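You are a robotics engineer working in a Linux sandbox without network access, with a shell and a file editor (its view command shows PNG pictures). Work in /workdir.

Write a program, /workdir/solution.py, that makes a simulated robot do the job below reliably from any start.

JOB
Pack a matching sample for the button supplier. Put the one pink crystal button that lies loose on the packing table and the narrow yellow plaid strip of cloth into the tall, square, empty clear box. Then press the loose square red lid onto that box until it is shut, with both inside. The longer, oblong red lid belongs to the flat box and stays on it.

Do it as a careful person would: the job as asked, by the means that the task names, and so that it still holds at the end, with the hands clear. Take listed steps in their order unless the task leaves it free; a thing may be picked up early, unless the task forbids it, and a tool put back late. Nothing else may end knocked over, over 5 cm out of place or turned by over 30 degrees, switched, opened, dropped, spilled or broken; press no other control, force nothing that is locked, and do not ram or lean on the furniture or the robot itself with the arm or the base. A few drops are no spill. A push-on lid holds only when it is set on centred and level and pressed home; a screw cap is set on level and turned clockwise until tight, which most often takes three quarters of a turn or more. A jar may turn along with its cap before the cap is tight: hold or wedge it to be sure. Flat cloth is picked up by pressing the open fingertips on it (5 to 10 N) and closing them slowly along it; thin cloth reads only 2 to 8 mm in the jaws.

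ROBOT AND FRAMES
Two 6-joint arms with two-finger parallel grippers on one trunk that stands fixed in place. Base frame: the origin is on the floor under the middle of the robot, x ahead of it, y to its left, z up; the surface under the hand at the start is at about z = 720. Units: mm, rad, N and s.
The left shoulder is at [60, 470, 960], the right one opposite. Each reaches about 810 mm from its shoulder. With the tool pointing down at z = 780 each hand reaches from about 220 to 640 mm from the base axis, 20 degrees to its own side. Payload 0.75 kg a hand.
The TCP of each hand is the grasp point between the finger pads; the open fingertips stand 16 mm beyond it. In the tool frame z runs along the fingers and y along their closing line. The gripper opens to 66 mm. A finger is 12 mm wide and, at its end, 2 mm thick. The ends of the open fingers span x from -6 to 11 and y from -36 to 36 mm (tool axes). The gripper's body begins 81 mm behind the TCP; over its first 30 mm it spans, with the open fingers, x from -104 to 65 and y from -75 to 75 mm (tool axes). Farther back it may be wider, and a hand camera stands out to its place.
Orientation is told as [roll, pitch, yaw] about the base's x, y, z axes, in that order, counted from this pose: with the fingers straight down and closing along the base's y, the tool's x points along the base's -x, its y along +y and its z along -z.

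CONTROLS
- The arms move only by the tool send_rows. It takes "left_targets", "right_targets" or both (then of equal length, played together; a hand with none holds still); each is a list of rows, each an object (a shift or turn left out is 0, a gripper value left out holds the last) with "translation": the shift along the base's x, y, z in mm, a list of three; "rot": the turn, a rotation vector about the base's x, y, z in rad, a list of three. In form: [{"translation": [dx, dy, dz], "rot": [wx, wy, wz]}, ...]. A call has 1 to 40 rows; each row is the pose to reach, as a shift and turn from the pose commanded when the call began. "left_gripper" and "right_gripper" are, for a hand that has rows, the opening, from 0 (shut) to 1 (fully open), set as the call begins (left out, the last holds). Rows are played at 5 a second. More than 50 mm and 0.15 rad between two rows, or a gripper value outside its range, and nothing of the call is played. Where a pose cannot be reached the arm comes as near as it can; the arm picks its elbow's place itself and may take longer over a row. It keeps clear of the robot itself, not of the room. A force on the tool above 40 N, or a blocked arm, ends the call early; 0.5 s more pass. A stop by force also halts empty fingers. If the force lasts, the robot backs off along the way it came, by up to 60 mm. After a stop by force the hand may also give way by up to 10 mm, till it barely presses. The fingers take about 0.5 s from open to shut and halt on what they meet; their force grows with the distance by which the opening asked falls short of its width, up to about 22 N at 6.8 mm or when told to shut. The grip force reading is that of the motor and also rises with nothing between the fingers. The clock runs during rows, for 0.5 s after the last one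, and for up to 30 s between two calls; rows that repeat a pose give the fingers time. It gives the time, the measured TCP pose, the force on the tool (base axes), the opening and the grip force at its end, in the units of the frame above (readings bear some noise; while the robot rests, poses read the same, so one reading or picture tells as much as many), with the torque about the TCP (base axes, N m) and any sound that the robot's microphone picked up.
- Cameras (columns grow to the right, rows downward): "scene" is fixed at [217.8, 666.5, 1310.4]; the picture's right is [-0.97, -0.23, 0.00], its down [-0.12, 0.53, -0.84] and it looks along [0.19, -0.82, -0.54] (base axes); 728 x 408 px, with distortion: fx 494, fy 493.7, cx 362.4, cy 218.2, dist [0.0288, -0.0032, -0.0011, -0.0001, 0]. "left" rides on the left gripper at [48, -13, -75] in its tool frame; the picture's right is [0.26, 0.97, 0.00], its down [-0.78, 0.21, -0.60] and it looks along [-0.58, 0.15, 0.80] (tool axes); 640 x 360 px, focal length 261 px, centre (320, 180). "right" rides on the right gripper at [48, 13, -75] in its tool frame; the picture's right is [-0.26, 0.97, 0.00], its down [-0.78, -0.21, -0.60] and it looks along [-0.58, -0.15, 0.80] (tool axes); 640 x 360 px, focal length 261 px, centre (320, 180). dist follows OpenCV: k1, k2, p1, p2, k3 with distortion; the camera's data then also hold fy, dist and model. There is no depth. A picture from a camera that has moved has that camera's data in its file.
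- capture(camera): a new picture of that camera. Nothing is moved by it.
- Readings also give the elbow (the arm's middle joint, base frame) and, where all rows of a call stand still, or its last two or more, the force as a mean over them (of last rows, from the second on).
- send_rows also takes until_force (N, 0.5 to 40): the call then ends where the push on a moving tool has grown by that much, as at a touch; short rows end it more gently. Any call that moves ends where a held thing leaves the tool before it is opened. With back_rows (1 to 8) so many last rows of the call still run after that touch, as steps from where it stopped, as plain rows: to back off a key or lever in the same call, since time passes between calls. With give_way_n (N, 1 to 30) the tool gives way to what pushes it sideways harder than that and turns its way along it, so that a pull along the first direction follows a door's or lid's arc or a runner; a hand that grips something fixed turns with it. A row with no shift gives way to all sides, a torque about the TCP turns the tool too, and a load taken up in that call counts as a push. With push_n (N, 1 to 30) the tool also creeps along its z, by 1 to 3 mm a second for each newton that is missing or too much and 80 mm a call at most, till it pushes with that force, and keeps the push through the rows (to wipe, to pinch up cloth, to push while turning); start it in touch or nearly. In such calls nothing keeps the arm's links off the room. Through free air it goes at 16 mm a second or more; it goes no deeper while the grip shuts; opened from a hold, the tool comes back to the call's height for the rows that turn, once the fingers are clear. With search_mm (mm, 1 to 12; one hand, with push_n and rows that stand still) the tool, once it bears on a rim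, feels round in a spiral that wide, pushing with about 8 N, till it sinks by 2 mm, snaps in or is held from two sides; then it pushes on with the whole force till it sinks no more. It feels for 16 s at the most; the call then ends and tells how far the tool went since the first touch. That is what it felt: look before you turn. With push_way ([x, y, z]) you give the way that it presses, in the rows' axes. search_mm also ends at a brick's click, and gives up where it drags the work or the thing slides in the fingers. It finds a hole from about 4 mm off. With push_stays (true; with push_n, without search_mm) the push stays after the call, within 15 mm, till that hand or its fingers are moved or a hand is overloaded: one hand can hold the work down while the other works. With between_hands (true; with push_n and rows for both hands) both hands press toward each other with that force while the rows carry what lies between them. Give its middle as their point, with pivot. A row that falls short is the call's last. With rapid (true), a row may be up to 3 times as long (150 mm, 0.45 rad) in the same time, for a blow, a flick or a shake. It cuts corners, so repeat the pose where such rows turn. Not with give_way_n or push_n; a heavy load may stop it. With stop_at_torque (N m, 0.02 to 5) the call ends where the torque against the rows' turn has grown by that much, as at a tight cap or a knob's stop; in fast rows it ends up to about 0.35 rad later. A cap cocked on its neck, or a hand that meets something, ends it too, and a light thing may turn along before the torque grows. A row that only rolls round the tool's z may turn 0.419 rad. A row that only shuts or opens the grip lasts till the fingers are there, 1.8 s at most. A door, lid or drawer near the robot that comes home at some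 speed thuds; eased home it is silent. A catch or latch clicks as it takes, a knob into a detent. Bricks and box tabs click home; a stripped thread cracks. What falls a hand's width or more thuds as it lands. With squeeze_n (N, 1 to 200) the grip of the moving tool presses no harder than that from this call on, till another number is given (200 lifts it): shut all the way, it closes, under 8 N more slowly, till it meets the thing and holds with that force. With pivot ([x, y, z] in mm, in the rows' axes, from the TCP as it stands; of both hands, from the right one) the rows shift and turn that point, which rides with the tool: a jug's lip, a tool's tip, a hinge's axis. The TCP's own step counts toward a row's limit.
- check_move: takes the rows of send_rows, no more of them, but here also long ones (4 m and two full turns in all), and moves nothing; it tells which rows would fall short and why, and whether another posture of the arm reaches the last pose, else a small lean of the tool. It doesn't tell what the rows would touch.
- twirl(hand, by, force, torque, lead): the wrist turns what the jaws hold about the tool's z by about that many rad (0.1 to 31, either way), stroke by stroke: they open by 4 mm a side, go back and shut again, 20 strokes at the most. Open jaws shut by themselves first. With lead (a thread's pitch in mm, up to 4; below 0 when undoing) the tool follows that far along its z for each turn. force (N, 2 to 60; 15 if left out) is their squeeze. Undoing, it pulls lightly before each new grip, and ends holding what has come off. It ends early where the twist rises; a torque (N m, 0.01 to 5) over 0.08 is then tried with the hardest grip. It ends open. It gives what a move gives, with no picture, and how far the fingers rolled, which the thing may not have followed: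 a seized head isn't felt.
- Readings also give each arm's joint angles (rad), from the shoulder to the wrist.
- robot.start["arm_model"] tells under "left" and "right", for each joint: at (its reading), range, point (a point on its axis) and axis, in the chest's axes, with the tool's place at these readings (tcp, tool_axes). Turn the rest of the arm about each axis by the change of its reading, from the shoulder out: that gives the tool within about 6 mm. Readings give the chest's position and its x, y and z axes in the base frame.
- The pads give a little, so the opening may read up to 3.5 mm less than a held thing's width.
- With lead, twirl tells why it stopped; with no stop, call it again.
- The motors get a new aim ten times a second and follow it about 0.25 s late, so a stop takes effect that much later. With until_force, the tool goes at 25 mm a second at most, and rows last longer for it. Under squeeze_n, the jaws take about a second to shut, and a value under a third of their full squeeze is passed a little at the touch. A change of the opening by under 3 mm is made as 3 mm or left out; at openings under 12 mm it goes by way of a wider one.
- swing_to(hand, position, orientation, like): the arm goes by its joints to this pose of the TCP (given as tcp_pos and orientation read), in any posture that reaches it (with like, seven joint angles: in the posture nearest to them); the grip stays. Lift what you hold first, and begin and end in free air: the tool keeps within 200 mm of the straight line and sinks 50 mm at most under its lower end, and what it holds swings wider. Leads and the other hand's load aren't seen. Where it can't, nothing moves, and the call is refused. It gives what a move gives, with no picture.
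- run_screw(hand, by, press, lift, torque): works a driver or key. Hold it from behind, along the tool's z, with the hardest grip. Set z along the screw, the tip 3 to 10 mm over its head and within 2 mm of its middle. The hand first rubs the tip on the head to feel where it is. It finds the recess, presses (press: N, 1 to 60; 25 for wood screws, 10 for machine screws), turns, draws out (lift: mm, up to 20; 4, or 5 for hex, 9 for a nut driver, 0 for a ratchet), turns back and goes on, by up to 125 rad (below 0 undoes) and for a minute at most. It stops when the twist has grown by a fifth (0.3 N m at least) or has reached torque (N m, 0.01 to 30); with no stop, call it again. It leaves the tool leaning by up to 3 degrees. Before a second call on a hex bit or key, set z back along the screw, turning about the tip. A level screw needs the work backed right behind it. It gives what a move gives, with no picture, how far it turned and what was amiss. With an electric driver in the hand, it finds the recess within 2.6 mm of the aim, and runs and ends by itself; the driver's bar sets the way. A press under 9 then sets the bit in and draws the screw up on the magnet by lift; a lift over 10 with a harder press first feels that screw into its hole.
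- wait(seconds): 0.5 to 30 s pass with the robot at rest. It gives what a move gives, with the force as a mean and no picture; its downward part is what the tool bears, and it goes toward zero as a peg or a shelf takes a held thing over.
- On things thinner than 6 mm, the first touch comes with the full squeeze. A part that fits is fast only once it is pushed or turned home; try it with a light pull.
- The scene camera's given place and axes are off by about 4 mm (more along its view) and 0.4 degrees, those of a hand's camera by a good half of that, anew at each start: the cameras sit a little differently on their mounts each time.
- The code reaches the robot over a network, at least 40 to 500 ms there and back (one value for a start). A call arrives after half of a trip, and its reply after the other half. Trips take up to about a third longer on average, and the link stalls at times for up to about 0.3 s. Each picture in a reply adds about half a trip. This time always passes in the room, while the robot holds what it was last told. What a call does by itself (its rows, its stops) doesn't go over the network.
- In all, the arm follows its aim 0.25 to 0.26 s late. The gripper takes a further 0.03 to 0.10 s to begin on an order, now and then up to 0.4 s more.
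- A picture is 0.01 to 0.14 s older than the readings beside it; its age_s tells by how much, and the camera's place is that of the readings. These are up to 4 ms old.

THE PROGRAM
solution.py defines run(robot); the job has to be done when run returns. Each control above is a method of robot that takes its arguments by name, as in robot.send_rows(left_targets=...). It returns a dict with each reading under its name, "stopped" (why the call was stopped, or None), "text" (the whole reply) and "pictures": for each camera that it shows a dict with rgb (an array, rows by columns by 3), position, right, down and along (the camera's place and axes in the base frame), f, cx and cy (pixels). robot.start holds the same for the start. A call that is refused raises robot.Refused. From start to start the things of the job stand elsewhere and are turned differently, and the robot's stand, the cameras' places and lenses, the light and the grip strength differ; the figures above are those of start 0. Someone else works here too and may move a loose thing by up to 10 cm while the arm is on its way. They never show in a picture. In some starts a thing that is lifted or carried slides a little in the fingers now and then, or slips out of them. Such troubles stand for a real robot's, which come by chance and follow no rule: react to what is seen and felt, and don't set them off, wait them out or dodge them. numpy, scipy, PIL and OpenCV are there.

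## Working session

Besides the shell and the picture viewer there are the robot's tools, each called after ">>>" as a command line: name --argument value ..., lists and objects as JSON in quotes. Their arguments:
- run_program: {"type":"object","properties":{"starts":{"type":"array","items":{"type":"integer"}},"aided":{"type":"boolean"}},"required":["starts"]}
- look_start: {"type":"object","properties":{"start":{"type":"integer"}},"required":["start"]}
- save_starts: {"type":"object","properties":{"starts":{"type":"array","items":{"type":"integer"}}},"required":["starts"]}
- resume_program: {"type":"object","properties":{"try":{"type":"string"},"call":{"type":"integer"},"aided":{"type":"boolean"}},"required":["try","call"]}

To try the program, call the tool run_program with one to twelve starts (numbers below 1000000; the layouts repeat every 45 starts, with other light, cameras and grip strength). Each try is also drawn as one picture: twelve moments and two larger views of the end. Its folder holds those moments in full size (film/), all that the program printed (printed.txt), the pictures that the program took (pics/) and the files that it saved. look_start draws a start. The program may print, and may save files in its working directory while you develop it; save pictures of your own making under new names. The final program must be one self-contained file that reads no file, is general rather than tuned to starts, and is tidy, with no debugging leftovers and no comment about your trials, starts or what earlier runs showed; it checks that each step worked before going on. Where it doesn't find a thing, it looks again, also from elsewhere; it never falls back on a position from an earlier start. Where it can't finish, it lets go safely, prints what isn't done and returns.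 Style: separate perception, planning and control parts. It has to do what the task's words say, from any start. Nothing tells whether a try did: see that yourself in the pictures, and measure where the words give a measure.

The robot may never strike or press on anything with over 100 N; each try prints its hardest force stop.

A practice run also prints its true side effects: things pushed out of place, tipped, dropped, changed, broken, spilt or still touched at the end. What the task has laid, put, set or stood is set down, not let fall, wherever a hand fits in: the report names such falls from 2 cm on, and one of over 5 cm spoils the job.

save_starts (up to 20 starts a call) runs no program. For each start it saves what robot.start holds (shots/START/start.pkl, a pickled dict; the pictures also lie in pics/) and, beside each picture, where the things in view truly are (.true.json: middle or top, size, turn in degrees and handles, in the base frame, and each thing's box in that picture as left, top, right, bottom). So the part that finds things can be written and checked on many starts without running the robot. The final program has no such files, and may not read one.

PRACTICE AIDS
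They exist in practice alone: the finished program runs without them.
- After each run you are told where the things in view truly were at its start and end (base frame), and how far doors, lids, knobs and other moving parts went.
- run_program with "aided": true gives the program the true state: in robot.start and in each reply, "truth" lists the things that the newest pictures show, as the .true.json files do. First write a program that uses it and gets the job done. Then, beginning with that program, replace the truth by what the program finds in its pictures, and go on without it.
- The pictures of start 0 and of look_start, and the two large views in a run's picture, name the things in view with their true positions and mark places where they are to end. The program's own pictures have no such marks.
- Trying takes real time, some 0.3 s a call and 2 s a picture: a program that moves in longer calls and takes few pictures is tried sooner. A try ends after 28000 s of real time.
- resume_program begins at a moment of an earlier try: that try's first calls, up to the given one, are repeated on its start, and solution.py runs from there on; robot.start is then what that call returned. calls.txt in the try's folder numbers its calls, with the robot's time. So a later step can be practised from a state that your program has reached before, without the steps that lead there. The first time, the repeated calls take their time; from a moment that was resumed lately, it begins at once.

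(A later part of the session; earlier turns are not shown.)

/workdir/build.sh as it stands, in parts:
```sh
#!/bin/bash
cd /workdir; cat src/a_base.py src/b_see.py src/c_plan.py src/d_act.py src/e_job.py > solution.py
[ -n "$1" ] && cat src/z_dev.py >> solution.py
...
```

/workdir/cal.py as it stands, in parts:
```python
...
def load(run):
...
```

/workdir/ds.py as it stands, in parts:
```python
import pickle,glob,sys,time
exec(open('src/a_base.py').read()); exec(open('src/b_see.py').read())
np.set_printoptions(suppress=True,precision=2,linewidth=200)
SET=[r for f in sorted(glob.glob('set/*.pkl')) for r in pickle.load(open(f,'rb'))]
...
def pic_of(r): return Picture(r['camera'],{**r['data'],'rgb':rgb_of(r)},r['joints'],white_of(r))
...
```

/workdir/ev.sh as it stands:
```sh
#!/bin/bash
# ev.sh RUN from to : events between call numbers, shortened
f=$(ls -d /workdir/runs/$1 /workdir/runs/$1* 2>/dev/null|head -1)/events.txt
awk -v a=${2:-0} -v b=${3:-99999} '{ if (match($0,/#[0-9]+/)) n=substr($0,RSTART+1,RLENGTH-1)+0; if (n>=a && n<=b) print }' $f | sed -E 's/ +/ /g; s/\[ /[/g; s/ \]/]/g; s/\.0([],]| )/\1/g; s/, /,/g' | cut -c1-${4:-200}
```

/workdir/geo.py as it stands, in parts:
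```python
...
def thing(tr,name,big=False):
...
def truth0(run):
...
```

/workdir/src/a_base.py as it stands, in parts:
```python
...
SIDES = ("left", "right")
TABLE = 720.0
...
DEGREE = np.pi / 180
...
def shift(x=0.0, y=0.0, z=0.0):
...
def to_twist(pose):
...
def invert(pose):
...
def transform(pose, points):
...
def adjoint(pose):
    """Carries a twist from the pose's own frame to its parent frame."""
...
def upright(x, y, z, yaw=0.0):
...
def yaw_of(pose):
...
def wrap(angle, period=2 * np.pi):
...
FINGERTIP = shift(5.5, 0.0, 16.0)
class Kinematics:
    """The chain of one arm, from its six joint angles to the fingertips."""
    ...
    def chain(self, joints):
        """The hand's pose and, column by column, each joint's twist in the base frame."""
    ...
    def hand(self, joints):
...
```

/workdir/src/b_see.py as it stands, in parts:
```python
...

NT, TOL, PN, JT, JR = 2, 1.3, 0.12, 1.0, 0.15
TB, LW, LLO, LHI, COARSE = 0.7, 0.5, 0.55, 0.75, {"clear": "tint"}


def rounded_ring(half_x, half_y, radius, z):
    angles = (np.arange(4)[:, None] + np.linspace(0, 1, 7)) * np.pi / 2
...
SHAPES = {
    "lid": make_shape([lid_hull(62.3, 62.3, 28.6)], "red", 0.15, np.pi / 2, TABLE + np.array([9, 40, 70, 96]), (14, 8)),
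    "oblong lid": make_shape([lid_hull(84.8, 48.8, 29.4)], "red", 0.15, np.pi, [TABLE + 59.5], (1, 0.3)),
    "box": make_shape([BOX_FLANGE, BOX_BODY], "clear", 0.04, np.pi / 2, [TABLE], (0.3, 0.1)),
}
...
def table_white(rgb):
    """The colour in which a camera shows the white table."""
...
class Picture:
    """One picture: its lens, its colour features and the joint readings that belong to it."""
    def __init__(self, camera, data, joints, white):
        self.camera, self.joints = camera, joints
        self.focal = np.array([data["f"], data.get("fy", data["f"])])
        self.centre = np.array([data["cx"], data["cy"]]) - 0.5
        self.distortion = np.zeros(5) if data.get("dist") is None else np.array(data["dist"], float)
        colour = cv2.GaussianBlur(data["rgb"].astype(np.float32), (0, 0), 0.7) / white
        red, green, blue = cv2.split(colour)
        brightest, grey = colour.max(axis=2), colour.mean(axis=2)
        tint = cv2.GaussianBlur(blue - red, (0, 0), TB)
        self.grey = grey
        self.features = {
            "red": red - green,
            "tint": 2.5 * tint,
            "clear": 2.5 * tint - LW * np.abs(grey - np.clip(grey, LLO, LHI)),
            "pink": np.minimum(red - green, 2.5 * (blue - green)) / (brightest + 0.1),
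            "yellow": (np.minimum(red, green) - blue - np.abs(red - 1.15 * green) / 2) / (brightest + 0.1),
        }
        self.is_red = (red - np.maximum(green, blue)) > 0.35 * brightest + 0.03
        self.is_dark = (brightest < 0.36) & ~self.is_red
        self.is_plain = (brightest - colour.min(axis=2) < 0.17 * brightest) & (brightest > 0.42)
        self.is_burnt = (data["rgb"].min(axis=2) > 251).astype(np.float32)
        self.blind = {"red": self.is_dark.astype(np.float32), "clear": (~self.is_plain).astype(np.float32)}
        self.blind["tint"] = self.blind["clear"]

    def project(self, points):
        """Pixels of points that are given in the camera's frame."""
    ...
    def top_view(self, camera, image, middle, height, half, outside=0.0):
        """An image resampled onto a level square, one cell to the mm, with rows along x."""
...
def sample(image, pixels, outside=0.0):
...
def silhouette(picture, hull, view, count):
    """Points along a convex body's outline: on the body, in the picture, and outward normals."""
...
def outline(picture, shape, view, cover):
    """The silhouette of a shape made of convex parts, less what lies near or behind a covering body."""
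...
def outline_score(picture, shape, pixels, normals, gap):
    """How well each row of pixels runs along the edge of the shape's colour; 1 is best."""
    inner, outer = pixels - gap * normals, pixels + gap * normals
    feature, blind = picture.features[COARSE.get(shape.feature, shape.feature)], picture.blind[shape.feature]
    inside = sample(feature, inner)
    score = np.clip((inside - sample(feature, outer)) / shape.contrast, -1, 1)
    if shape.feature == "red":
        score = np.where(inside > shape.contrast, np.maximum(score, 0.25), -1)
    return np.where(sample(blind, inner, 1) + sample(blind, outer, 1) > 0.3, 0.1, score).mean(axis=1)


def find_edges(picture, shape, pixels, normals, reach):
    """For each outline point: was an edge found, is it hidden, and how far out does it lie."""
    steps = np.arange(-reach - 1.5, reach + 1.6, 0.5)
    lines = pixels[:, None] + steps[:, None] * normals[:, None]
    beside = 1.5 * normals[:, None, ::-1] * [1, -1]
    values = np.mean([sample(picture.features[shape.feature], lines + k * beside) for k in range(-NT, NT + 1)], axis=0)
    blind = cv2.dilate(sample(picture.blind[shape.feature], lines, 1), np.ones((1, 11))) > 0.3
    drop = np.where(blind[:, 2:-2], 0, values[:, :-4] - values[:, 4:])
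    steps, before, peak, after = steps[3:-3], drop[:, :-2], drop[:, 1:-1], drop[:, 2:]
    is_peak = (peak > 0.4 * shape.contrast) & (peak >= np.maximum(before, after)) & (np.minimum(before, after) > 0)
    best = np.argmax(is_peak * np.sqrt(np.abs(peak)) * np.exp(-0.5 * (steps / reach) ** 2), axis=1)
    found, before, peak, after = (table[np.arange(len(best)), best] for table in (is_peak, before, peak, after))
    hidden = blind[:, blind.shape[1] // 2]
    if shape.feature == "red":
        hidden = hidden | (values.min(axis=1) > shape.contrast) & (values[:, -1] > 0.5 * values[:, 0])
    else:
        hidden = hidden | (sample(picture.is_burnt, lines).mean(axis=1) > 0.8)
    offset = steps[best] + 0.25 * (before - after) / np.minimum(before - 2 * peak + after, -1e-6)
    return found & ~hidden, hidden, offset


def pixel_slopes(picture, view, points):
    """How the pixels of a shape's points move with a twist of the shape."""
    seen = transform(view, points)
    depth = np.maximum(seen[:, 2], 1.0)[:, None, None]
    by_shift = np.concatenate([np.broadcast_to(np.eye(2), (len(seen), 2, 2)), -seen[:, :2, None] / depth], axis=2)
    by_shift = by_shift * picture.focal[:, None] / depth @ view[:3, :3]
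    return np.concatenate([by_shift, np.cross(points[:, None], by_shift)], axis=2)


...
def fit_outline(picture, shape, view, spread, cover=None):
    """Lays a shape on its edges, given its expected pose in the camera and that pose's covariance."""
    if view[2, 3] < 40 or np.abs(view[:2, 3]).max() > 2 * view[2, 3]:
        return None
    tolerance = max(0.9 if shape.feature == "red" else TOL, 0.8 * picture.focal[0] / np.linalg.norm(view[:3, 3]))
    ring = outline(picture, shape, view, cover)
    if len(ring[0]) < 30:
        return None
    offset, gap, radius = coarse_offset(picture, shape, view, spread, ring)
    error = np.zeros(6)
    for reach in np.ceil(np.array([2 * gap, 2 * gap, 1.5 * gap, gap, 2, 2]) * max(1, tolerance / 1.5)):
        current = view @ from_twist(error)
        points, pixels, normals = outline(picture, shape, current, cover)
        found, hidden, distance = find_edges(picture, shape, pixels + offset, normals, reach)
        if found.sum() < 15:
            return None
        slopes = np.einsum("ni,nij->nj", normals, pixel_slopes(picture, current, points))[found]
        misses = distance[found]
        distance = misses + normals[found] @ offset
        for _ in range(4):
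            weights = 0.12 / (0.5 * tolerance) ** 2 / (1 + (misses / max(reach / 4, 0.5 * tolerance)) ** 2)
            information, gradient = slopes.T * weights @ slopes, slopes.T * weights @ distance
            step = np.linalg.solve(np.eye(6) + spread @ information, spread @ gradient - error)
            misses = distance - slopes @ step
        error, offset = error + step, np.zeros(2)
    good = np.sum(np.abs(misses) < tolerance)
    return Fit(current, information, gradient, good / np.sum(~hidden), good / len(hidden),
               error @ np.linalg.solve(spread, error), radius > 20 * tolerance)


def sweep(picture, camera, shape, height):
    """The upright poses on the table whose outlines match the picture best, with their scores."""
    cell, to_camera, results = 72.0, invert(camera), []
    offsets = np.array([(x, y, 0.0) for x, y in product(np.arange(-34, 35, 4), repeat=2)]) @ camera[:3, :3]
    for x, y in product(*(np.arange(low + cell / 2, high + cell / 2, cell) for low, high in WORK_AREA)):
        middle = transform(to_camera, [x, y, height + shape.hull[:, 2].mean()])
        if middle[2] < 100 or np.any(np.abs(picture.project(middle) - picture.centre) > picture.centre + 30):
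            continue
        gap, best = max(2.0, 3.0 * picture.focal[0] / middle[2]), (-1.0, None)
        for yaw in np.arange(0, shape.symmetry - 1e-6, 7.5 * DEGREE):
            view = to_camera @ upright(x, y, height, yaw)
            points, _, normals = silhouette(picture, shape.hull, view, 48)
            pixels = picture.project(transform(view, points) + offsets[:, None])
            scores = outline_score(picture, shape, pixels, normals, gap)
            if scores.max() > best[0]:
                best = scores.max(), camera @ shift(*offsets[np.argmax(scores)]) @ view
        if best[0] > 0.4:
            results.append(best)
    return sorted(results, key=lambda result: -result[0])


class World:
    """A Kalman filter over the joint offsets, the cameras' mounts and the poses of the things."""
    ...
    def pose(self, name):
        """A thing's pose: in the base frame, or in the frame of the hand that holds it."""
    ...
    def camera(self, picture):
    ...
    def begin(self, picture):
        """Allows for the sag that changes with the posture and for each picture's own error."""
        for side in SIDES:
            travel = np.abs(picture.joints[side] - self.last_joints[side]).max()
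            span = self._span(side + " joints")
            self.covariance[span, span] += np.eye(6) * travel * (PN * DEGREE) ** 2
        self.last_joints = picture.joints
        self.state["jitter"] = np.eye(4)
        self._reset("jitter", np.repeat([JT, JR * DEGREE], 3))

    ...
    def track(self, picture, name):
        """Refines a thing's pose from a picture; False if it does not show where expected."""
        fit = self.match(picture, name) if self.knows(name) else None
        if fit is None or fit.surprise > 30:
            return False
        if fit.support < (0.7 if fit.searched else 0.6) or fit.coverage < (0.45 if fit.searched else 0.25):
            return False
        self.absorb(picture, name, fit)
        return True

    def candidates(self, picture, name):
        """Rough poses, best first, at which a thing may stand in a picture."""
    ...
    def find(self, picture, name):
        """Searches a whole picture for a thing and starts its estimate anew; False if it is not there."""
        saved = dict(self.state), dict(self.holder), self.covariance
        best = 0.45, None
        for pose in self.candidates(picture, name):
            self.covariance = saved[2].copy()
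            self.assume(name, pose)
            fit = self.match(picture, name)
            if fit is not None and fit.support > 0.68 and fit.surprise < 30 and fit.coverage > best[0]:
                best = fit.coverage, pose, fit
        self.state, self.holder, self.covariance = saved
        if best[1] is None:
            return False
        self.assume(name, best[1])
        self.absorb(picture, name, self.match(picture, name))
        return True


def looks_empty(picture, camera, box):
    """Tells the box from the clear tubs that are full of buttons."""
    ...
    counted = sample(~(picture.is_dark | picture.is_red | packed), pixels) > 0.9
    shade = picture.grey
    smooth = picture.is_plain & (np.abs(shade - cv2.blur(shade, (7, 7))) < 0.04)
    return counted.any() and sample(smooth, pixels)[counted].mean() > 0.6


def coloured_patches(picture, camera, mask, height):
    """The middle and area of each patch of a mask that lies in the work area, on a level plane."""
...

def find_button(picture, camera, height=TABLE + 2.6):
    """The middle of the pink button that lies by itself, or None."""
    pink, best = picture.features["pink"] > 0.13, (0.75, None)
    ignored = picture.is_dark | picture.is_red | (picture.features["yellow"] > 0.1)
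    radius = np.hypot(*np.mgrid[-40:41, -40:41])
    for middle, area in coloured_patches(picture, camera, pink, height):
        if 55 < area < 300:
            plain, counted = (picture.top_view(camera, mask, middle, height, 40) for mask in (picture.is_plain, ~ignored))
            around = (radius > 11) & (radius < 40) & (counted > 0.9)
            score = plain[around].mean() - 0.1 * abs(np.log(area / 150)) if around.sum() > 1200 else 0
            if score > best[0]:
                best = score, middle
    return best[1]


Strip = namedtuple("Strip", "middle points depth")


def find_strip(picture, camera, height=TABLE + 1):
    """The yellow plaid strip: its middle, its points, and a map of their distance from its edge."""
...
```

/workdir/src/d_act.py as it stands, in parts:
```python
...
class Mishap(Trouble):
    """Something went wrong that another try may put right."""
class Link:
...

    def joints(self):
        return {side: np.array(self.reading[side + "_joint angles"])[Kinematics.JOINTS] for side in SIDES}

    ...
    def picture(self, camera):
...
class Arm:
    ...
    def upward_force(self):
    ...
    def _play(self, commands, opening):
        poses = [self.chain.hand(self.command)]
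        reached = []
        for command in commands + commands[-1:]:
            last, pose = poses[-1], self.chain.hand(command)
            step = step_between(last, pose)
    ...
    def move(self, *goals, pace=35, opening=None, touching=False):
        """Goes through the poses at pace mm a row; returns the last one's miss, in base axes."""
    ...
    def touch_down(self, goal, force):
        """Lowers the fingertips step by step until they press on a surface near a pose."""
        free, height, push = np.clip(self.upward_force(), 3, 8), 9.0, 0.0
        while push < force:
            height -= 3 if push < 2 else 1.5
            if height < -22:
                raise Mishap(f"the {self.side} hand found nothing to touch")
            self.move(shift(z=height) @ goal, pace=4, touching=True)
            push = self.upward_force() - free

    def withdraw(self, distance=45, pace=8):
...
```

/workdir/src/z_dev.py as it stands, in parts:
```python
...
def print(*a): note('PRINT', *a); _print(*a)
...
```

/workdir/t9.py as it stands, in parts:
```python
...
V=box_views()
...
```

View /workdir/v/a.png

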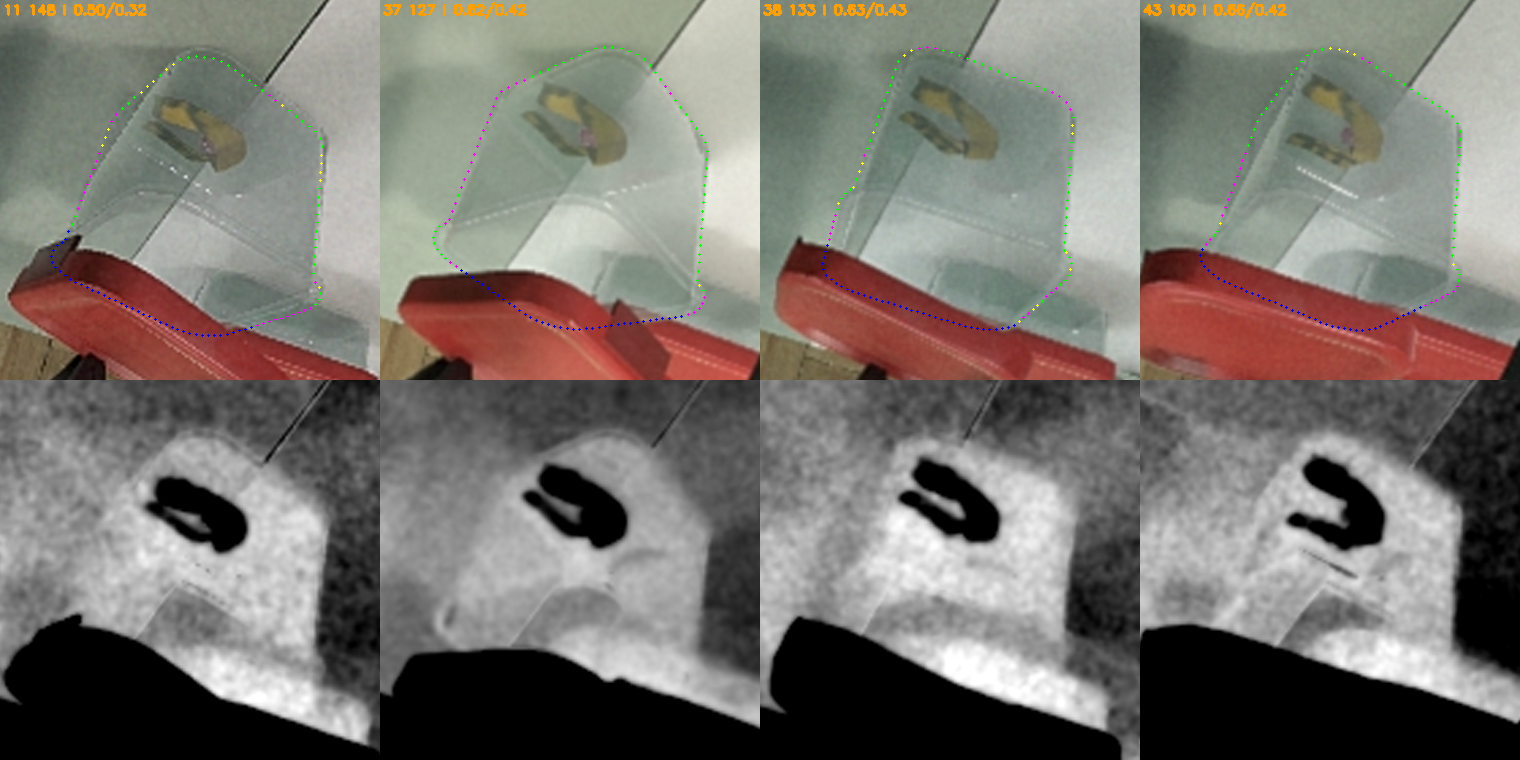

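```bash
cd /workdir && python3 - <<'E'
s=open('src/b_see.py').read()
a=s.index('def find_edges');b=s.index('def pixel_slopes')
s=s[:a]+'''def find_edges(picture, shape, pixels, normals, reach):
    """For each outline point: was an edge found, is it hidden, and how far out does it lie."""
    def across(image):
        return np.mean([sample(image, lines + k * beside) for k in range(-2, 3)], axis=0)

    steps = np.arange(-reach - 1.5, reach + 1.6, 0.5)
    lines = pixels[:, None] + steps[:, None] * normals[:, None]
    beside = 1.5 * normals[:, None, ::-1] * [1, -1]
    values = across(picture.features[shape.feature])
    blind = cv2.dilate(sample(picture.blind[shape.feature], lines, 1), np.ones((1, 11))) > 0.3
    drop, hidden = values[:, :-4] - values[:, 4:], blind[:, blind.shape[1] // 2]
    if shape.feature == "red":
        hidden = hidden | (values.min(axis=1) > shape.contrast) & (values[:, -1] > 0.5 * values[:, 0])
    else:
        grey = across(picture.grey)
        lighter = grey[:, :-4] - grey[:, 4:]
        drop += LW * np.maximum(lighter * (grey[:, 4:] < LHI), -lighter * (grey[:, 4:] > LLO))
        hidden = hidden | (sample(picture.is_burnt, lines).mean(axis=1) > 0.8)
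    drop = np.where(blind[:, 2:-2], 0, drop)
    steps, before, peak, after = steps[3:-3], drop[:, :-2], drop[:, 1:-1], drop[:, 2:]
    is_peak = (peak > TH * shape.contrast) & (peak >= np.maximum(before, after)) & (np.minimum(before, after) > 0)
    best = np.argmax(is_peak * np.sqrt(np.abs(peak)) * np.exp(-0.5 * (steps / reach) ** 2), axis=1)
    found, before, peak, after = (table[np.arange(len(best)), best] for table in (is_peak, before, peak, after))
    offset = steps[best] + 0.25 * (before - after) / np.minimum(before - 2 * peak + after, -1e-6)
    return found & ~hidden, hidden, offset


'''+s[b:]
s=s.replace('''            "clear": 2.5 * tint - LW * np.abs(grey - np.clip(grey, LLO, LHI)),
''','')
s=s.replace('BOX_BODY], "clear"','BOX_BODY], "tint"').replace('''"clear": (~self.is_plain).astype(np.float32)}
        self.blind["tint"] = self.blind["clear"]''','''"tint": (~self.is_plain).astype(np.float32)}''')
s=s.replace('picture.features[COARSE.get(shape.feature, shape.feature)]','picture.features[shape.feature]')
s=s.replace('TB, LW, LLO, LHI, COARSE = 0.7, 0.5, 0.55, 0.75, {"clear": "tint"}','TB, LW, LLO, LHI, TH = 0.7, 0.5, 0.5, 0.85, 0.4')
open('src/b_see.py','w').write(s)
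E
cat > t11.py <<'E'
__name__='x'; exec(open('t9.py').read())
def trial(p,r,off,sd=(5,3)):
    true=r['things']['box']; guess=upright(true[0,3]+off[0],true[1,3]+off[1],TABLE,yaw_of(true)+off[2]); view=invert(r['pose'])@guess
    A=adjoint(invert(view)); J=np.diag(np.repeat([2,0.25*DEGREE],3)**2)
    f=fit_outline(p,SHAPES['box'],view,np.diag(np.array([sd[0],sd[0],.3,.1*DEGREE,.1*DEGREE,sd[1]*DEGREE])**2)+A@J@A.T)
    if f is None: return [0,0,99,0,99,99,99]
    e=to_twist(invert(true)@r['pose']@f.view)
    return [f.support,f.coverage,f.surprise,f.searched,np.hypot(e[0],e[1]),abs(wrap(e[5],np.pi/2))/DEGREE,e[2]]
def clear_view(r,p):
    px=silhouette(p,SHAPES['box'].hull,invert(r['pose'])@r['things']['box'],60)[1]; return sample(p.is_plain,px[None]).mean()>.55
PS=[(r,p) for r,p in ((r,pic_of(r)) for r in V[int(sys.argv[1])::3]) if clear_view(r,p)]
def ev(lab):
    rs=np.random.RandomState(0); P=np.array([trial(p,r,rs.randn(3)*[4,4,2*DEGREE]) for r,p in PS])
    N=np.array([trial(p,r,[d*np.cos(a),d*np.sin(a),rs.randn()*.2]) for r,p in PS for a,d in zip(rs.rand(3)*6.3,rs.uniform(25,80,3))]); N=N[(N[:,4]>10)&(N[:,1]>.25)&(N[:,2]<30)]
    print(lab,len(P),'support pct',np.percentile(P[:,0],[1,3,10,50]),'err',np.percentile(P[:,4],[50,80,95]),'neg top',np.sort(N[:,0])[::-1][:5])
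for a in sys.argv[2:]: exec(a); ev(a)
E
(python3 t11.py 0 "LW=.5" "LW=.3" "LW=1" "LW=1;TH=.6" > /tmp/a & python3 t11.py 0 "LW=.5;TH=.3" "LW=.5;TH=.55" "TH=.4;LLO=.4;LHI=1.2" "LLO=.55;LHI=.78" >/tmp/b; wait; cat /tmp/a /tmp/b)
```

```text
LW=.5 97 support pct [0.67 0.74 0.84 0.92] err [1.47 2.84 4.5 ] neg top [0.88 0.82 0.79 0.74 0.68]
LW=.3 97 support pct [0.63 0.69 0.82 0.92] err [1.53 2.75 4.48] neg top [0.81 0.72 0.67 0.65 0.57]
LW=1 97 support pct [0.71 0.75 0.82 0.93] err [1.39 2.92 5.82] neg top [0.88 0.81 0.75 0.74 0.72]
LW=1;TH=.6 97 support pct [0.71 0.75 0.81 0.92] err [1.33 2.92 5.82] neg top [0.87 0.79 0.75 0.68 0.66]
LW=.5;TH=.3 97 support pct [0.69 0.74 0.85 0.93] err [1.45 2.86 4.5 ] neg top [0.89 0.82 0.78 0.76 0.67]
LW=.5;TH=.55 97 support pct [0.69 0.72 0.81 0.92] err [1.48 2.84 4.51] neg top [0.81 0.75 0.74 0.63 0.61]
TH=.4;LLO=.4;LHI=1.2 97 support pct [0.68 0.76 0.84 0.92] err [1.38 2.85 4.5 ] neg top [0.88 0.82 0.79 0.75 0.68]
LLO=.55;LHI=.78 97 support pct [0.67 0.77 0.82 0.93] err [1.59 2.77 4.53] neg top [0.82 0.74 0.7  0.68 0.61]
```

```bash
cd /workdir && cat > t15.py <<'E'
import sys; sys.argv=['',sys.argv[1]]; exec(open('t11.py').read())
LW=.5;TH=.5;LLO=.55;LHI=.8
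_f=fit_outline; last=[None]
def fit_outline(*a):
    last[0]=_f(*a); return last[0]
def ts(p):
    f=last[0]
    if f is None: return 0
    _,px,n=outline(p,SHAPES['box'],f.view,None); g=3
    F=p.features['tint']; st=(sample(F,(px-g*n)[None])-sample(F,(px+g*n)[None]))[0]/.04; vis=(sample(p.blind['tint'],(px-g*n)[None],1)+sample(p.blind['tint'],(px+g*n)[None],1))[0]<.3
    return np.clip(st[vis],-1,1).mean() if vis.any() else 0
rs=np.random.RandomState(0); P=np.array([trial(p,r,rs.randn(3)*[4,4,2*DEGREE])+[ts(p)] for r,p in PS])
N=np.array([trial(p,r,[d*np.cos(a),d*np.sin(a),rs.randn()*.2])+[ts(p),d] for r,p in PS for a,d in zip(rs.rand(4)*6.3,rs.uniform(25,80,4))]); N=N[(N[:,4]>8)&(N[:,1]>.25)&(N[:,2]<30)]
print('pos'); print(P[np.argsort(P[:,7])[:5]][:,[0,1,2,4,7]]);print('neg'); print(N[np.argsort(-N[:,0])[:8]][:,[0,1,2,4,7,8]])
E
(python3 t15.py 0 > /tmp/a & python3 t15.py 1 >/tmp/b; wait; paste /tmp/a /tmp/b)
```

```text
pos	pos
[[0.74 0.74 0.55 0.08 0.18]	[[0.72 0.38 4.44 4.69 0.4 ]
 [0.96 0.93 0.79 0.09 0.41]	 [0.95 0.72 1.6  2.81 0.44]
 [0.9  0.41 2.34 4.99 0.52]	 [0.84 0.45 1.17 3.67 0.46]
 [0.87 0.57 1.11 2.43 0.6 ]	 [0.91 0.6  0.86 0.73 0.48]
 [0.62 0.4  3.99 8.38 0.6 ]]	 [1.   1.   0.76 0.08 0.49]]
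neg	neg
[[ 0.75  0.74 25.76 14.17  0.84 34.45]	[[ 0.76  0.68 19.05 17.12  0.82 38.08]
 [ 0.74  0.73 16.31 17.62  0.78 38.08]	 [ 0.72  0.71 16.82 10.08  0.93 30.9 ]
 [ 0.74  0.7  24.36 10.8   0.69 33.3 ]	 [ 0.7   0.64 15.94 10.72  0.78 29.42]
 [ 0.71  0.47 22.65  9.91  0.79 34.25]	 [ 0.7   0.67 27.88  8.03  0.94 34.51]
 [ 0.65  0.28  8.93 12.89  0.76 27.04]	 [ 0.66  0.66 23.26 15.86  0.91 40.45]
 [ 0.59  0.44  9.42 11.88  0.75 26.88]	 [ 0.65  0.51 13.84 16.5   0.93 33.81]
 [ 0.58  0.48  9.14 16.09  0.63 30.72]	 [ 0.64  0.3  13.96 10.27  0.49 30.35]
 [ 0.55  0.42  7.73 17.39  0.6  30.  ]]	 [ 0.63  0.48 12.98 13.85  0.8  30.  ]]
```

```bash
cd /workdir && python3 - <<'E'
s=open('src/b_see.py').read()
s=s.replace('NT, TOL, PN, JT, JR = 2, 1.3, 0.12, 1.0, 0.15\nTB, LW, LLO, LHI, TH = 0.7, 0.5, 0.5, 0.85, 0.4\n\n\n','')
s=s.replace('(PN * DEGREE)','(0.12 * DEGREE)').replace('[JT, JR * DEGREE]','[1.0, 0.15 * DEGREE]').replace('else TOL,','else 1.3,')
s=s.replace('drop += LW * np.maximum(lighter * (grey[:, 4:] < LHI), -lighter * (grey[:, 4:] > LLO))','drop += 0.2 * np.maximum(lighter * (grey[:, 4:] < 0.8), -lighter * (grey[:, 4:] > 0.55))')
s=s.replace('peak > TH * shape.contrast','peak > 0.5 * shape.contrast')
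s=s.replace('''        tint = cv2.GaussianBlur(blue - red, (0, 0), TB)
        self.grey = grey
''','').replace('brightest, grey = colour','brightest, self.grey = colour').replace('"tint": 2.5 * tint,','"tint": cv2.GaussianBlur(blue - red, (0, 0), 0.7),').replace('"tint", 0.04,','"tint", 0.016,')
s=s.replace('''        if fit is None or fit.surprise > 30:
            return False
        if fit.support < (0.7 if fit.searched else 0.6) or fit.coverage < (0.45 if fit.searched else 0.25):
            return False
''','''        if not is_sound(fit):
            return False
''')
s=s.replace('''            if fit is not None and fit.support > 0.68 and fit.surprise < 30 and fit.coverage > best[0]:''','''            if is_sound(fit) and fit.coverage > best[0]:''')
s=s.replace('''def sweep(''','''def is_sound(fit):
    """The farther a fit lies from what was expected, the more of its outline must be seen."""
    return (fit is not None and fit.support > 0.58 + 0.012 * fit.surprise + 0.12 * fit.searched
            and fit.coverage > 0.25 + 0.2 * fit.searched)


def sweep(''')
open('src/b_see.py','w').write(s)
E
cat t6.py
```

```text
import pickle,sys,time,json
exec(open('src/a_base.py').read()); exec(open('src/b_see.py').read())
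from geo import thing,truth0
np.set_printoptions(suppress=True,precision=2,linewidth=200)
for s in range(0,45):
    st=pickle.load(open(f'shots/{s}/start.pkl','rb')); tr=truth0(f'start{s}')
    ch={k:Kinematics(st,k) for k in SIDES}; jq=lambda r:{k:np.array(r[k+'_joint angles'])[Kinematics.JOINTS] for k in SIDES}
    W=World(st,ch,jq(st)); o=[]
    for cam in ('scene','left'):
        d=st['pictures'][cam]; p=Picture(cam,d,jq(st),table_white(d['rgb'])); C=W.camera(p)
        def err(x,t): return '-' if x is None else '?' if t is None else '%.0f'%np.hypot(*(x[:2]-t['centre'][:2]))
        if cam=='scene':
          for nm,t in (('box',thing(tr,'tall lidded box')),):
            r=W.candidates(p,nm); o.append(f'{nm} '+err(r[0][:3,3] if r else None,t))
        bt=[x for x in tr if x['name']=='crystal button' and x['centre'][1]<370]
        o.append('bt '+err(find_button(p,C),bt[0] if bt else None)); x=find_strip(p,C); o.append('st '+err(x and x.points.mean(0),thing(tr,'plaid strip'))+(f'({len(x.points)*5})' if x else ''))
    print(s,*o,end=' | ' if s%2==0 else '\n')
```

```bash
cd /workdir && cat > t6.py <<'E'
import pickle,sys,time,json
exec(open('src/a_base.py').read()); exec(open('src/b_see.py').read())
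from geo import thing,truth0
np.set_printoptions(suppress=True,precision=2,linewidth=200)
for s in range(int(sys.argv[1]),50,2):
    st=pickle.load(open(f'shots/{s}/start.pkl','rb')); tr=truth0(f'start{s}')
    ch={k:Kinematics(st,k) for k in SIDES}; jq=lambda r:{k:np.array(r[k+'_joint angles'])[Kinematics.JOINTS] for k in SIDES}
    W=World(st,ch,jq(st)); o=[]
    d=st['pictures']['scene']; p=Picture('scene',d,jq(st),table_white(d['rgb'])); W.begin(p)
    lids=[x for x in tr if x['name']=='lid' and x['centre'][1]<350]
    T={'lid':[x for x in lids if x['size'][0]<150],'oblong lid':[x for x in lids if x['size'][0]>150],'box':[x for x in tr if x['name']=='tall lidded box']}
    def err(x,t): return np.inf if x is None else -1 if not t else np.hypot(*(x[:2]-t[0]['centre'][:2]))
    for n in SHAPES:
        ok=W.find(p,n); e=err(W.pose(n)[:3,3] if ok else None,T[n])
        if e>20: o.append(f'{n}:{e:.0f} cands'+str([round(err(c[:3,3],T[n])) for c in W.candidates(p,n)]))
    C=W.camera(p)
    e=err(find_button(p,C),[x for x in tr if x['name']=='crystal button' and x['centre'][1]<370])
    if e>20: o.append(f'button:{e:.0f}')
    x=find_strip(p,C); e=err(x and x.points.mean(0),[thing(tr,'plaid strip')])
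    if e>25: o.append(f'strip:{e:.0f}')
    if o: print(s,*o)
E
time (python3 t6.py 0 > /tmp/a & python3 t6.py 1 >/tmp/b; wait; cat /tmp/a /tmp/b)
```

```text
12 lid:108 cands[17, 43, 139, 103, 64] oblong lid:20 cands[28, 39]
16 oblong lid:inf cands[23, 20, 8, 4]
28 lid:147 cands[153, 76, 148, 79, 85] oblong lid:55 cands[38, 38, 10, 15, 98] button:454
30 lid:inf cands[68, 77, 59, 64, 2]
40 lid:inf cands[20, 15, 63, 23, 157] oblong lid:inf cands[20, 2]
48 lid:inf cands[4, 9, 12, 8] oblong lid:inf cands[7, 25]
3 oblong lid:inf cands[28, 36]
7 oblong lid:inf cands[8, 2, 36]
9 box:inf cands[]
11 button:415
17 lid:134 cands[25, 207, 86, 140, 84] oblong lid:58 cands[79, 86, 24, 68]
19 lid:inf cands[15, 19, 11, 11] oblong lid:inf cands[14, 14, 13]
27 lid:inf cands[17, 20, 9] oblong lid:inf cands[11, 20]
39 lid:inf cands[15, 7, 2, 5] oblong lid:inf cands[16]
43 oblong lid:inf cands[29]
49 lid:inf cands[5, 6, 5]
real	4m6.254s
user	8m2.446s
sys	0m0.196s
```

```bash
cd /workdir && cat > t16.py <<'E'
exec(open('ds.py').read())
def cands(picture,camera,height=TABLE+2.6):
    pink = picture.features["pink"] > 0.13
    ignored = picture.is_dark | picture.is_red | (picture.features["yellow"] > 0.1)
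    radius = np.hypot(*np.mgrid[-40:41, -40:41])
    for middle, area in coloured_patches(picture, camera, pink, height):
        if 30 < area < 400:
            plain, counted = (picture.top_view(camera, mask, middle, height, 40) for mask in (picture.is_plain, ~ignored))
            around = (radius > 11) & (radius < 40) & (counted > 0.9)
            g=picture.top_view(camera,np.abs(picture.grey-cv2.blur(picture.grey,(5,5))),middle,height,40)
            pk=picture.top_view(camera,picture.features['pink'],middle,height,40)[radius<5].mean()
            yield middle,area,plain[around].mean() if around.any() else 0,around.sum(),(g[around]<.03).mean() if around.any() else 0,pk
P=[];N=[];M=[]
for r in SET:
    if r['shut'] or r['held'] and r['held'][1]!='strip' or 'button' not in r['truth'] or 'strip' in r['packed']: continue
    p=pic_of(r); t=np.array(r['truth']['button']['centre']); hit=False
    for m,*f in cands(p,r['pose']):
        d=np.linalg.norm(m-r['pose'][:3,3])
        if np.hypot(*(m-t)[:2])<20: P.append((r['run'][9:],r['call'],r['camera'][0],d,*f)); hit=True
        else: N.append((r['run'][9:],r['call'],r['camera'][0],d,*f,*m[:2]))
def show(L):
    for x in L: print(*[round(float(v),2) if not isinstance(v,(str,int)) else v for v in x])
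print(len(P),np.percentile([x[3:] for x in P],[0,2,10,50,90,100],axis=0))
show(sorted(P,key=lambda x:x[5])[:6]); print('neg',len(N)); show(sorted([x for x in N if x[6]>1200 and 55<x[4]<300],key=lambda x:-x[5])[:14])
E
python3 t16.py
```

```text
131 [[ 129.26   30.24    0.71 1829.      0.76   -0.02]
 [ 134.74   33.23    0.84 2202.      0.83    0.14]
 [ 145.16   58.73    0.99 2705.      0.91    0.19]
 [ 313.73  109.58    1.   4518.      0.98    0.27]
 [ 586.71  136.93    1.   4636.      1.      0.32]
 [1060.91  165.55    1.   4636.      1.      0.38]]
30 56 l 301.41 107.18 0.71 4636.0 0.94 0.26
30 40 l 301.04 108.63 0.78 4636.0 0.94 0.26
30 36 l 303.31 100.65 0.78 4461.0 0.95 0.26
39 42 l 137.03 156.67 0.87 2572.0 1.0 0.34
1 42 l 136.72 150.12 0.88 4168.0 0.99 0.25
39 55 l 133.45 159.87 0.9 2247.0 1.0 0.33
neg 498
6 55 r 507.81 157.08 0.97 2229.0 0.77 0.18 595.59 -287.66
37 9 r 353.12 69.64 0.96 1841.0 0.73 0.16 582.7 -229.94
38 55 r 515.59 194.71 0.96 2255.0 0.77 0.2 595.68 -287.09
29 3 s 1133.4 206.18 0.95 3123.0 0.45 0.25 532.03 -233.33
11 3 s 1034.14 208.7 0.95 3407.0 0.52 0.25 564.24 -290.45
1 3 s 1085.81 121.0 0.95 3114.0 0.57 0.2 528.11 -184.17
39 3 s 1092.93 204.92 0.94 2601.0 0.51 0.22 531.22 -227.36
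1 5 r 538.43 114.92 0.94 2262.0 0.62 0.25 697.85 -304.9
30 3 s 1041.51 243.76 0.93 2919.0 0.48 0.26 522.0 -241.27
29 9 r 350.14 174.61 0.93 2009.0 0.81 0.19 532.08 -224.56
37 3 s 1007.98 211.78 0.93 3093.0 0.61 0.22 562.46 -234.04
38 3 s 1101.34 141.03 0.92 3002.0 0.48 0.21 534.99 -270.97
39 9 r 348.53 181.17 0.92 1966.0 0.75 0.22 531.92 -225.38
1 9 r 347.7 223.83 0.92 2137.0 0.69 0.22 532.9 -175.58
```

```bash
cd /workdir && grep -n '!!' runs/023_start39/events.txt runs/023_start43/events.txt | cut -c1-250; grep -n -B9 -A6 -m1 '!!' runs/023_start39/events.txt | sed -E 's/ +/ /g' | cut -c1-170; python3 - <<'E'
import pickle
L=pickle.load(open('/workdir/runs/023_start39/log.pkl','rb'))
for i,(k,kw,r) in enumerate(L):
    if k=='send' and r['stopped']: print(i,kw,r['text']); break
E
```

```text
runs/023_start39/events.txt:59:   !! None stopped in row 1 (left hand): the force on the tool passed its limit at 40 N (the readings are from after the stop); the commanded pose is now the measured one
runs/023_start39/events.txt:78:   !! None stopped in row 1 (left hand): the force on the tool passed its limit at 40 N (the readings are from after the stop); the commanded pose is now the measured one
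runs/023_start39/events.txt:206:   !! snap None
runs/023_start43/events.txt:74:   !! None stopped in row 1 (left hand): the force on the tool passed its limit at 40 N (the readings are from after the stop); the commanded pose is now the measured one
runs/023_start43/events.txt:172:   !! None stopped in row 20 (right hand): the held thing left the tool; the commanded pose is now the measured one
runs/023_start43/events.txt:204:   !! snap None
50-== pick #40 t=70.5 button
51-== position_box #40 t=70.5 {'left': 560.0}
52- mv #41 l [208.8 226. 764.3] miss [-5.1 4.3 -7.5] op 32.0 F [3.6, -2.0, 6.1] str 322 
53- see #42 left lid:- obl:- box:- box[320. 100. 720.] y-30 t0.0 T[320.0, 100.0, 766.0] y150.0 t0 lid[ 397. -130. 791.] y-0 t6.6 T[397.0, -130.0, 791.0] y-90.0 t7
54- mv #43 l [199.8 228.4 744.4] miss [ 1. -0. -0.3] op 32.0 F [1.8, -3.3, 4.7] str 315 
55- mv #44 l [195.5 228.4 731.1] miss [ 0.3 -0.2 0.7] op 32.0 F [3.7, -1.5, 7.4] str 312 
56- mv #45 l [192.4 228.4 727.5] miss [-0.1 0.1 0. ] op 32.0 F [2.3, -1.9, 6.3] str 311 touch
57- mv #46 l [192.4 228.4 724.5] miss [-1.2 1.4 -0.2] op 32.0 F [0.7, -0.4, 7.3] str 311 touch
58- mv #47 l [192.4 228.4 721.5] miss [-0.1 -0.5 2.8] op 31.6 F [-6.6, 12.8, 18.8] str 311 touch
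59: !! None stopped in row 1 (left hand): the force on the tool passed its limit at 40 N (the readings are from after the stop); the commanded pose is now the measured on
60-PRINT Trying again: the left hand was stopped: stopped in row 1 (left hand): the force on the tool passed its limit at 40 N (the readings are from after the stop); the
61-== recover #48 t=84.9
62- grip l 24 -> 24.1
63- mv #50 l [204.3 229.3 761.8] miss [-1.6 -1. -1.5] op 24.1 F [-2.8, 1.2, -10.6] str 317 
64- mv #51 l [202.7 228.4 855. ] miss [-0.4 -2.4 -0.3] op 24.1 F [-0.6, -1.5, -10.6] str 333 
65-== pack #51 t=90.7 button
48 {'left_targets': [{'translation': [0.0, 0.0, 0.0], 'rot': [0.0, 0.0, 0.0]}, {'translation': [0.0, 0.0, 0.0], 'rot': [0.0, 0.0, 0.0]}], 'left_gripper': 0.0} time_s: 84.9
left_tcp_pos: [192.3, 228.8, 737.6]
left_orientation: [-0.031, -0.318, -3.131]
left_force: [2.2, -1.9, -0.8]
left_mean force: [-5.82, 12.02, 19.5]
left_moment: [-0.01, -0.07, 0.09]
left_opening: 12.2
left_finger_force: 33.3
left_joint angles: [0.902, 0.473, 0.0, 2.241, 0.368, 0.684, -2.55]
left_elbow: [177.0, 321.1, 1200.0]
right_tcp_pos: [291.9, -392.3, 1018.7]
right_orientation: [0.028, -0.012, 0.016]
right_force: [3.6, 1.4, 3.9]
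right_mean force: [1.95, 0.21, -0.27]
right_moment: [-0.12, 0.34, -0.01]
right_opening: 66.0
right_finger_force: 0.1
right_joint angles: [0.305, -0.38, 0.0, 2.093, 0.023, 1.41, 0.284]
right_elbow: [6.9, -486.9, 1261.1]
left joints allow a turn about the tool's z of: [0.175, -0.175]
chest position: [0.1, 0.0, 960.1]
chest axes: [[1.0, 0.0, 0.0], [0.0, 1.0, 0.0], [0.0, 0.0, 1.0]]
stops so far: 1, the hardest at 40 N
stopped in row 1 (left hand): the force on the tool passed its limit at 40 N (the readings are from after the stop); the commanded pose is now the measured one
```

```bash
cd /workdir && ./ev.sh 023_start30 36 200 150 | grep -v " mv " | head -30; cat runs/023_start30/printed.txt | head -5; python3 - <<'E'
import json,glob,numpy as np
from geo import thing,truth0
for s in range(45):
    tr=truth0(f'start{s}'); b=[x for x in tr if x['name']=='crystal button' and x['centre'][1]<370]; st=thing(tr,'plaid strip'); bx=thing(tr,'tall lidded box')
    l=[x for x in tr if x['name']=='lid' and x['centre'][1]<350 and x['size'][0]<150]
    f=lambda x:'%d,%d'%tuple(x['centre'][:2]) if x else '?'
    print(s,'B',f(bx),'b',f(b[0] if b else None),'s',f(st),'L',f(l[0] if l else None),end=' | ' if s%3<2 else '\n')
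E
```

```text
 see #36 left lid:0.94/0.64/33 obl:0.78/0.47/25 box:0.40/0.24/28 box[496. 101. 720.] y-29 t0 T[496,101,766] y61 t0 lid[397. -130. 791.] y-0 t6.6 T[397
 sight button left [209. 87. 722.6] [209,87,723]
 see #38 left lid:- obl:0.94/0.10/7 box:0.81/0.55/13 box[496. 101. 720.] y-29 t0 T[496,101,766] y61 t0
 sight strip left [413.9 249.4 721.] [426,247,721]
== pack #38 t=75.2 button
 see #40 left lid:0.94/0.64/25 obl:0.86/0.52/2 box:0.37/0.14/2 box[496. 101. 720.] y-29 t0 T[496,101,766] y61 t0 lid[397.6 -129.5 790.8] y-0 t6.7 T[39
 sight button left [209. 87. 722.6] [209,87,723]
== pick #40 t=78.5 button
== position_box #40 t=78.5 {'left': 560.0}
== slide_box #40 t=78.5
 see #42 left lid:0.91/0.25/8 obl:0.48/0.07/0 box:0.96/0.96/5 box[495.8 100.6 720.3] y-29 t0.2 T[496,101,766] y61 t0 lid[397. -130. 791.] y-0 t6.6 T[3
 see #44 left lid:- obl:- box:0.98/0.36/12 box[496.4 100.4 719.9] y-29 t0.4 T[496,101,766] y61 t0 lid[397. -130. 791.] y-0 t6.6 T[397,-130,791] y-90 t
 grip l 0 -> 6.5
 grip l 28 -> 28.5
 see #54 left lid:0.78/0.59/9 obl:0.85/0.52/8 box:0.32/0.29/4 box[321. 12. 720.] y-28 t0 T[321,12,766] y62 t0 lid[397. -130. 791.] y-0 t6.6 T[397,-130
PRINT Trying again: the button cannot be grasped where it lies.
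== recover #54 t=111.1
== pack #54 t=111.1 button
 see #56 left lid:0.83/0.61/14 obl:0.73/0.46/9 box:0.26/0.19/2 box[321. 12. 720.] y-28 t0 T[321,12,766] y62 t0 lid[397. -130. 791.] y-0 t6.6 T[397,-13
 sight button left [209. 87. 722.6] [209,87,723]
== pick #56 t=114.3 button
== recover #56 t=114.3
== restore_box #57 t=119.5
 see #59 left lid:0.79/0.60/5 obl:0.80/0.49/3 box:0.39/0.39/19 box[321. 12. 720.] y-28 t0 T[321,12,766] y62 t0 lid[397. -130. 791.] y-0 t6.6 T[397,-13
== slide_box #59 t=122.7
 see #61 left lid:0.75/0.59/7 obl:0.85/0.51/8 box:0.33/0.30/16 box[321. 12. 720.] y-28 t0 T[321,12,766] y62 t0 lid[397. -130. 791.] y-0 t6.6 T[397,-13
 see #63 left lid:- obl:- box:0.81/0.32/5 box[321. 12. 720.] y-28 t0 T[321,12,766] y62 t0 lid[397. -130. 791.] y-0 t6.6 T[397,-130,791] y-90 t7
 grip l 0 -> 6.5
 grip l 28 -> 28.5
 see #73 left lid:0.76/0.28/1 obl:0.70/0.13/3 box:0.97/0.97/1 box[495.9 102.2 720.] y-28 t0.1 T[496,102,766] y62 t0 lid[397. -130. 791.] y-0 t6.6 T[39
Trying again: the button cannot be grasped where it lies.
Not done: the button is not in the box; the strip is not in the box; the lid is not shut; the button is out of reach.
0 B 517,62 b 258,178 s 476,247 L 447,-130 | 1 B 440,90 b 213,145 s 426,297 L 397,-80 | 2 B 521,65 b 335,68 s 426,247 L 397,-130
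3 B 366,-21 b 449,107 s 426,197 L 397,-180 | 4 B 524,120 b 377,161 s 426,247 L 397,-130 | 5 B 580,79 b 473,184 s 476,297 L 447,-80
6 B 527,-24 b 389,148 s 426,197 L 397,-180 | 7 B 501,70 b 397,56 s 426,197 L 397,-180 | 8 B 572,40 b 374,159 s 426,247 L 397,-130
9 B 329,31 b 346,253 s 426,247 L 397,-130 | 10 B 372,72 b 339,354 s 426,297 L 397,-80 | 11 B 596,-19 b 302,30 s 476,197 L 447,-180
12 B 476,68 b 230,176 s 476,247 L 447,-130 | 13 B 440,90 b 287,88 s 426,247 L 397,-130 | 14 B 541,115 b 273,156 s 426,297 L 397,-80
15 B 381,36 b 327,201 s 426,197 L 397,-180 | 16 B 346,56 b 351,173 s 426,247 L 397,-130 | 17 B 561,40 b 454,170 s 426,247 L 397,-130
18 B 429,-23 b 294,8 s 426,197 L 397,-180 | 19 B 415,79 b 388,203 s 426,247 L 397,-130 | 20 B 527,109 b 316,104 s 426,297 L 397,-80
21 B 452,77 b 389,302 s 426,247 L 397,-130 | 22 B 509,98 b 403,158 s 426,297 L 397,-80 | 23 B 434,4 b 398,230 s 476,197 L 447,-180
24 B 490,94 b 287,251 s 426,247 L 397,-130 | 25 B 494,102 b 307,193 s 426,247 L 397,-130 | 26 B 571,137 b 315,120 s 476,297 L 447,-80
27 B 551,72 b 411,128 s 426,197 L 397,-180 | 28 B 388,4 b 340,207 s 426,197 L 397,-180 | 29 B 325,71 b 386,187 s 426,247 L 397,-130
30 B 496,101 b 209,87 s 426,247 L 397,-130 | 31 B 494,84 b 214,114 s 426,247 L 397,-130 | 32 B 497,28 b 391,126 s 476,247 L 447,-130
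33 B 531,50 b 390,89 s 476,247 L 447,-130 | 34 B 398,107 b ? s 426,297 L 397,-80 | 35 B 510,86 b 483,193 s 476,297 L 447,-80
36 B 524,92 b 208,107 s 426,247 L 397,-130 | 37 B 569,83 b 507,239 s 478,245 L 447,-130 | 38 B 365,-38 b 362,101 s 426,197 L 397,-180
39 B 320,100 b 197,226 s 426,247 L 397,-130 | 40 B 518,89 b 405,64 s 476,247 L 447,-130 | 41 B 598,68 b 369,242 s 476,247 L 447,-130
42 B 411,29 b 397,164 s 476,197 L 447,-180 | 43 B 546,66 b 284,166 s 476,247 L 447,-130 | 44 B 384,42 b 339,203 s 426,247 L 397,-130
```

```bash
cd /workdir && python3 - <<'E'
def sub(path,pairs):
    s=open(path).read()
    for a,b in pairs:
        assert s.count(a)==1,(path,a,s.count(a)); s=s.replace(a,b)
    open(path,'w').write(s)
s=open('src/b_see.py').read()
a=s.index('def find_button');b=s.index('Strip = namedtuple')
s=s[:a]+'''def find_button(picture, camera, height=TABLE + 2.6):
    """The middle of the pink button that lies by itself on a smooth ground, or None."""
    pink, best = picture.features["pink"] > 0.13, (0.83, None)
    ignored = picture.is_dark | picture.is_red | (picture.features["yellow"] > 0.1)
    counted = cv2.dilate(ignored.astype(np.uint8), np.ones((5, 5))) == 0
    radius = np.hypot(*np.mgrid[-40:41, -40:41])
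    for middle, area in coloured_patches(picture, camera, pink, height):
        if 55 < area < 260:
            around = (radius > 13) & (radius < 40) & (picture.top_view(camera, counted, middle, height, 40) > 0.9)
            if around.sum() > 1200:
                smooth = picture.top_view(camera, picture.is_smooth & ~pink, middle, height, 40)
                score = smooth[around].mean() - 0.08 * abs(np.log(area / 130))
                if score > best[0]:
                    best = score, middle
    return best[1]


'''+s[b:]
open('src/b_see.py','w').write(s)
sub('src/b_see.py',[('''        self.is_burnt =''','''        self.is_smooth = np.abs(self.grey - cv2.blur(self.grey, (5, 5))) < 0.03
        self.is_burnt ='''),
('''    shade = picture.grey
    smooth = picture.is_plain & (np.abs(shade - cv2.blur(shade, (7, 7))) < 0.04)
    return counted.any() and sample(smooth, pixels)[counted].mean() > 0.6''','''    return counted.any() and sample(picture.is_plain & picture.is_smooth, pixels)[counted].mean() > 0.6''')])
sub('src/d_act.py',[
('''        poses = [self.chain.hand(self.command)]
''','''        poses = [self.chain.hand(self.command) @ invert(FINGERTIP)]
'''),
('last, pose = poses[-1], self.chain.hand(command)','last, pose = poses[-1], self.chain.hand(command) @ invert(FINGERTIP)'),
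('''        free, height, push = np.clip(self.upward_force(), 3, 8), 9.0, 0.0
        while push < force:
            height -= 3 if push < 2 else 1.5
            if height < -22:
                raise Mishap(f"the {self.side} hand found nothing to touch")
            self.move(shift(z=height) @ goal, pace=4, touching=True)
            push = self.upward_force() - free
''','''        free, push = np.clip(self.upward_force(), 3, 8), 0.0
        for height in np.arange(6, -24, -2):
            command, lighter = self.command, min(push, force)
            lag = self.move(shift(z=height) @ goal, pace=4, touching=True)[2]
            push = self.upward_force() - free
            if push > force and lag > 1.2 or push > force + 8:
                if push > force + 3:
                    self._play([command + (self.command - command) * (force + 1 - lighter) / (push - lighter)], None)
                return
        raise Mishap(f"the {self.side} hand found nothing to touch")
'''),
('''    def joints(self):
        return {side: np.array''','''    def dazzled(self, camera):
        """Whether a camera burns the table out, so that it can hardly make out clear things."""
        return self.white[camera].min() > 250

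    def joints(self):
        return {side: np.array'''),
])
E
cat > t16.py <<'E'
exec(open('ds.py').read())
n=0;fp=[];fn=[];sn=[]
for r in SET:
    if r['shut'] or r['held'] or 'button' not in r['truth'] or 'strip' in r['packed']: continue
    p=pic_of(r); t=np.array(r['truth']['button']['centre']); m=find_button(p,r['pose']); n+=1
    px=p.project(transform(invert(r['pose']),t)); vis='button' in r['fresh'] and sample(p.features['pink'],px[None,None])[0,0]>.12
    k=f"{r['run'][9:]}:{r['call']}{r['camera'][0]}"
    if m is not None and np.hypot(*(m-t)[:2])>20: fp.append((k,m[:2].round()))
    if m is None and vis: fn.append(k+f"({np.linalg.norm(t-r['pose'][:3,3]):.0f})")
    x=find_strip(p,r['pose']); t=np.array(r['truth']['strip']['centre'])
    if x is not None and np.hypot(*(x.points.mean(0)-t)[:2])>45: sn.append((k,x.middle[:2].round()))
print(n,fp,fn,sn)
E
python3 t16.py
```

```text
345 [('29:9r', array([ 532., -225.]))] ['0:11r(565)', '1:62r(434)', '11:82l(338)', '37:74r(427)', '16:30l(316)', '16:89r(433)', '29:13r(520)', '29:62r(428)', '38:78r(434)', '41:75r(425)', '43:11r(546)', '43:89r(430)', '6:77r(428)'] [('0:5r', array([ 646., -317.])), ('0:7r', array([ 656., -329.])), ('0:9r', array([ 613., -300.])), ('0:18l', array([ 648., -278.])), ('1:5r', array([ 600., -267.])), ('1:7r', array([ 566., -301.])), ('1:16l', array([ 571., -286.])), ('1:18l', array([ 602., -251.])), ('1:24l', array([ 574., -298.])), ('1:30l', array([ 579., -321.])), ('37:5r', array([ 643., -323.])), ('37:18l', array([ 648., -329.])), ('29:24l', array([ 596., -330.])), ('30:5r', array([ 600., -319.])), ('39:5r', array([ 596., -318.])), ('39:7r', array([ 607., -330.])), ('41:5r', array([ 650., -320.])), ('41:18l', array([ 700., -273.])), ('43:5r', array([ 644., -319.])), ('6:18l', array([ 666.,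 -326.])), ('6:43r', array([ 674., -295.]))]
```

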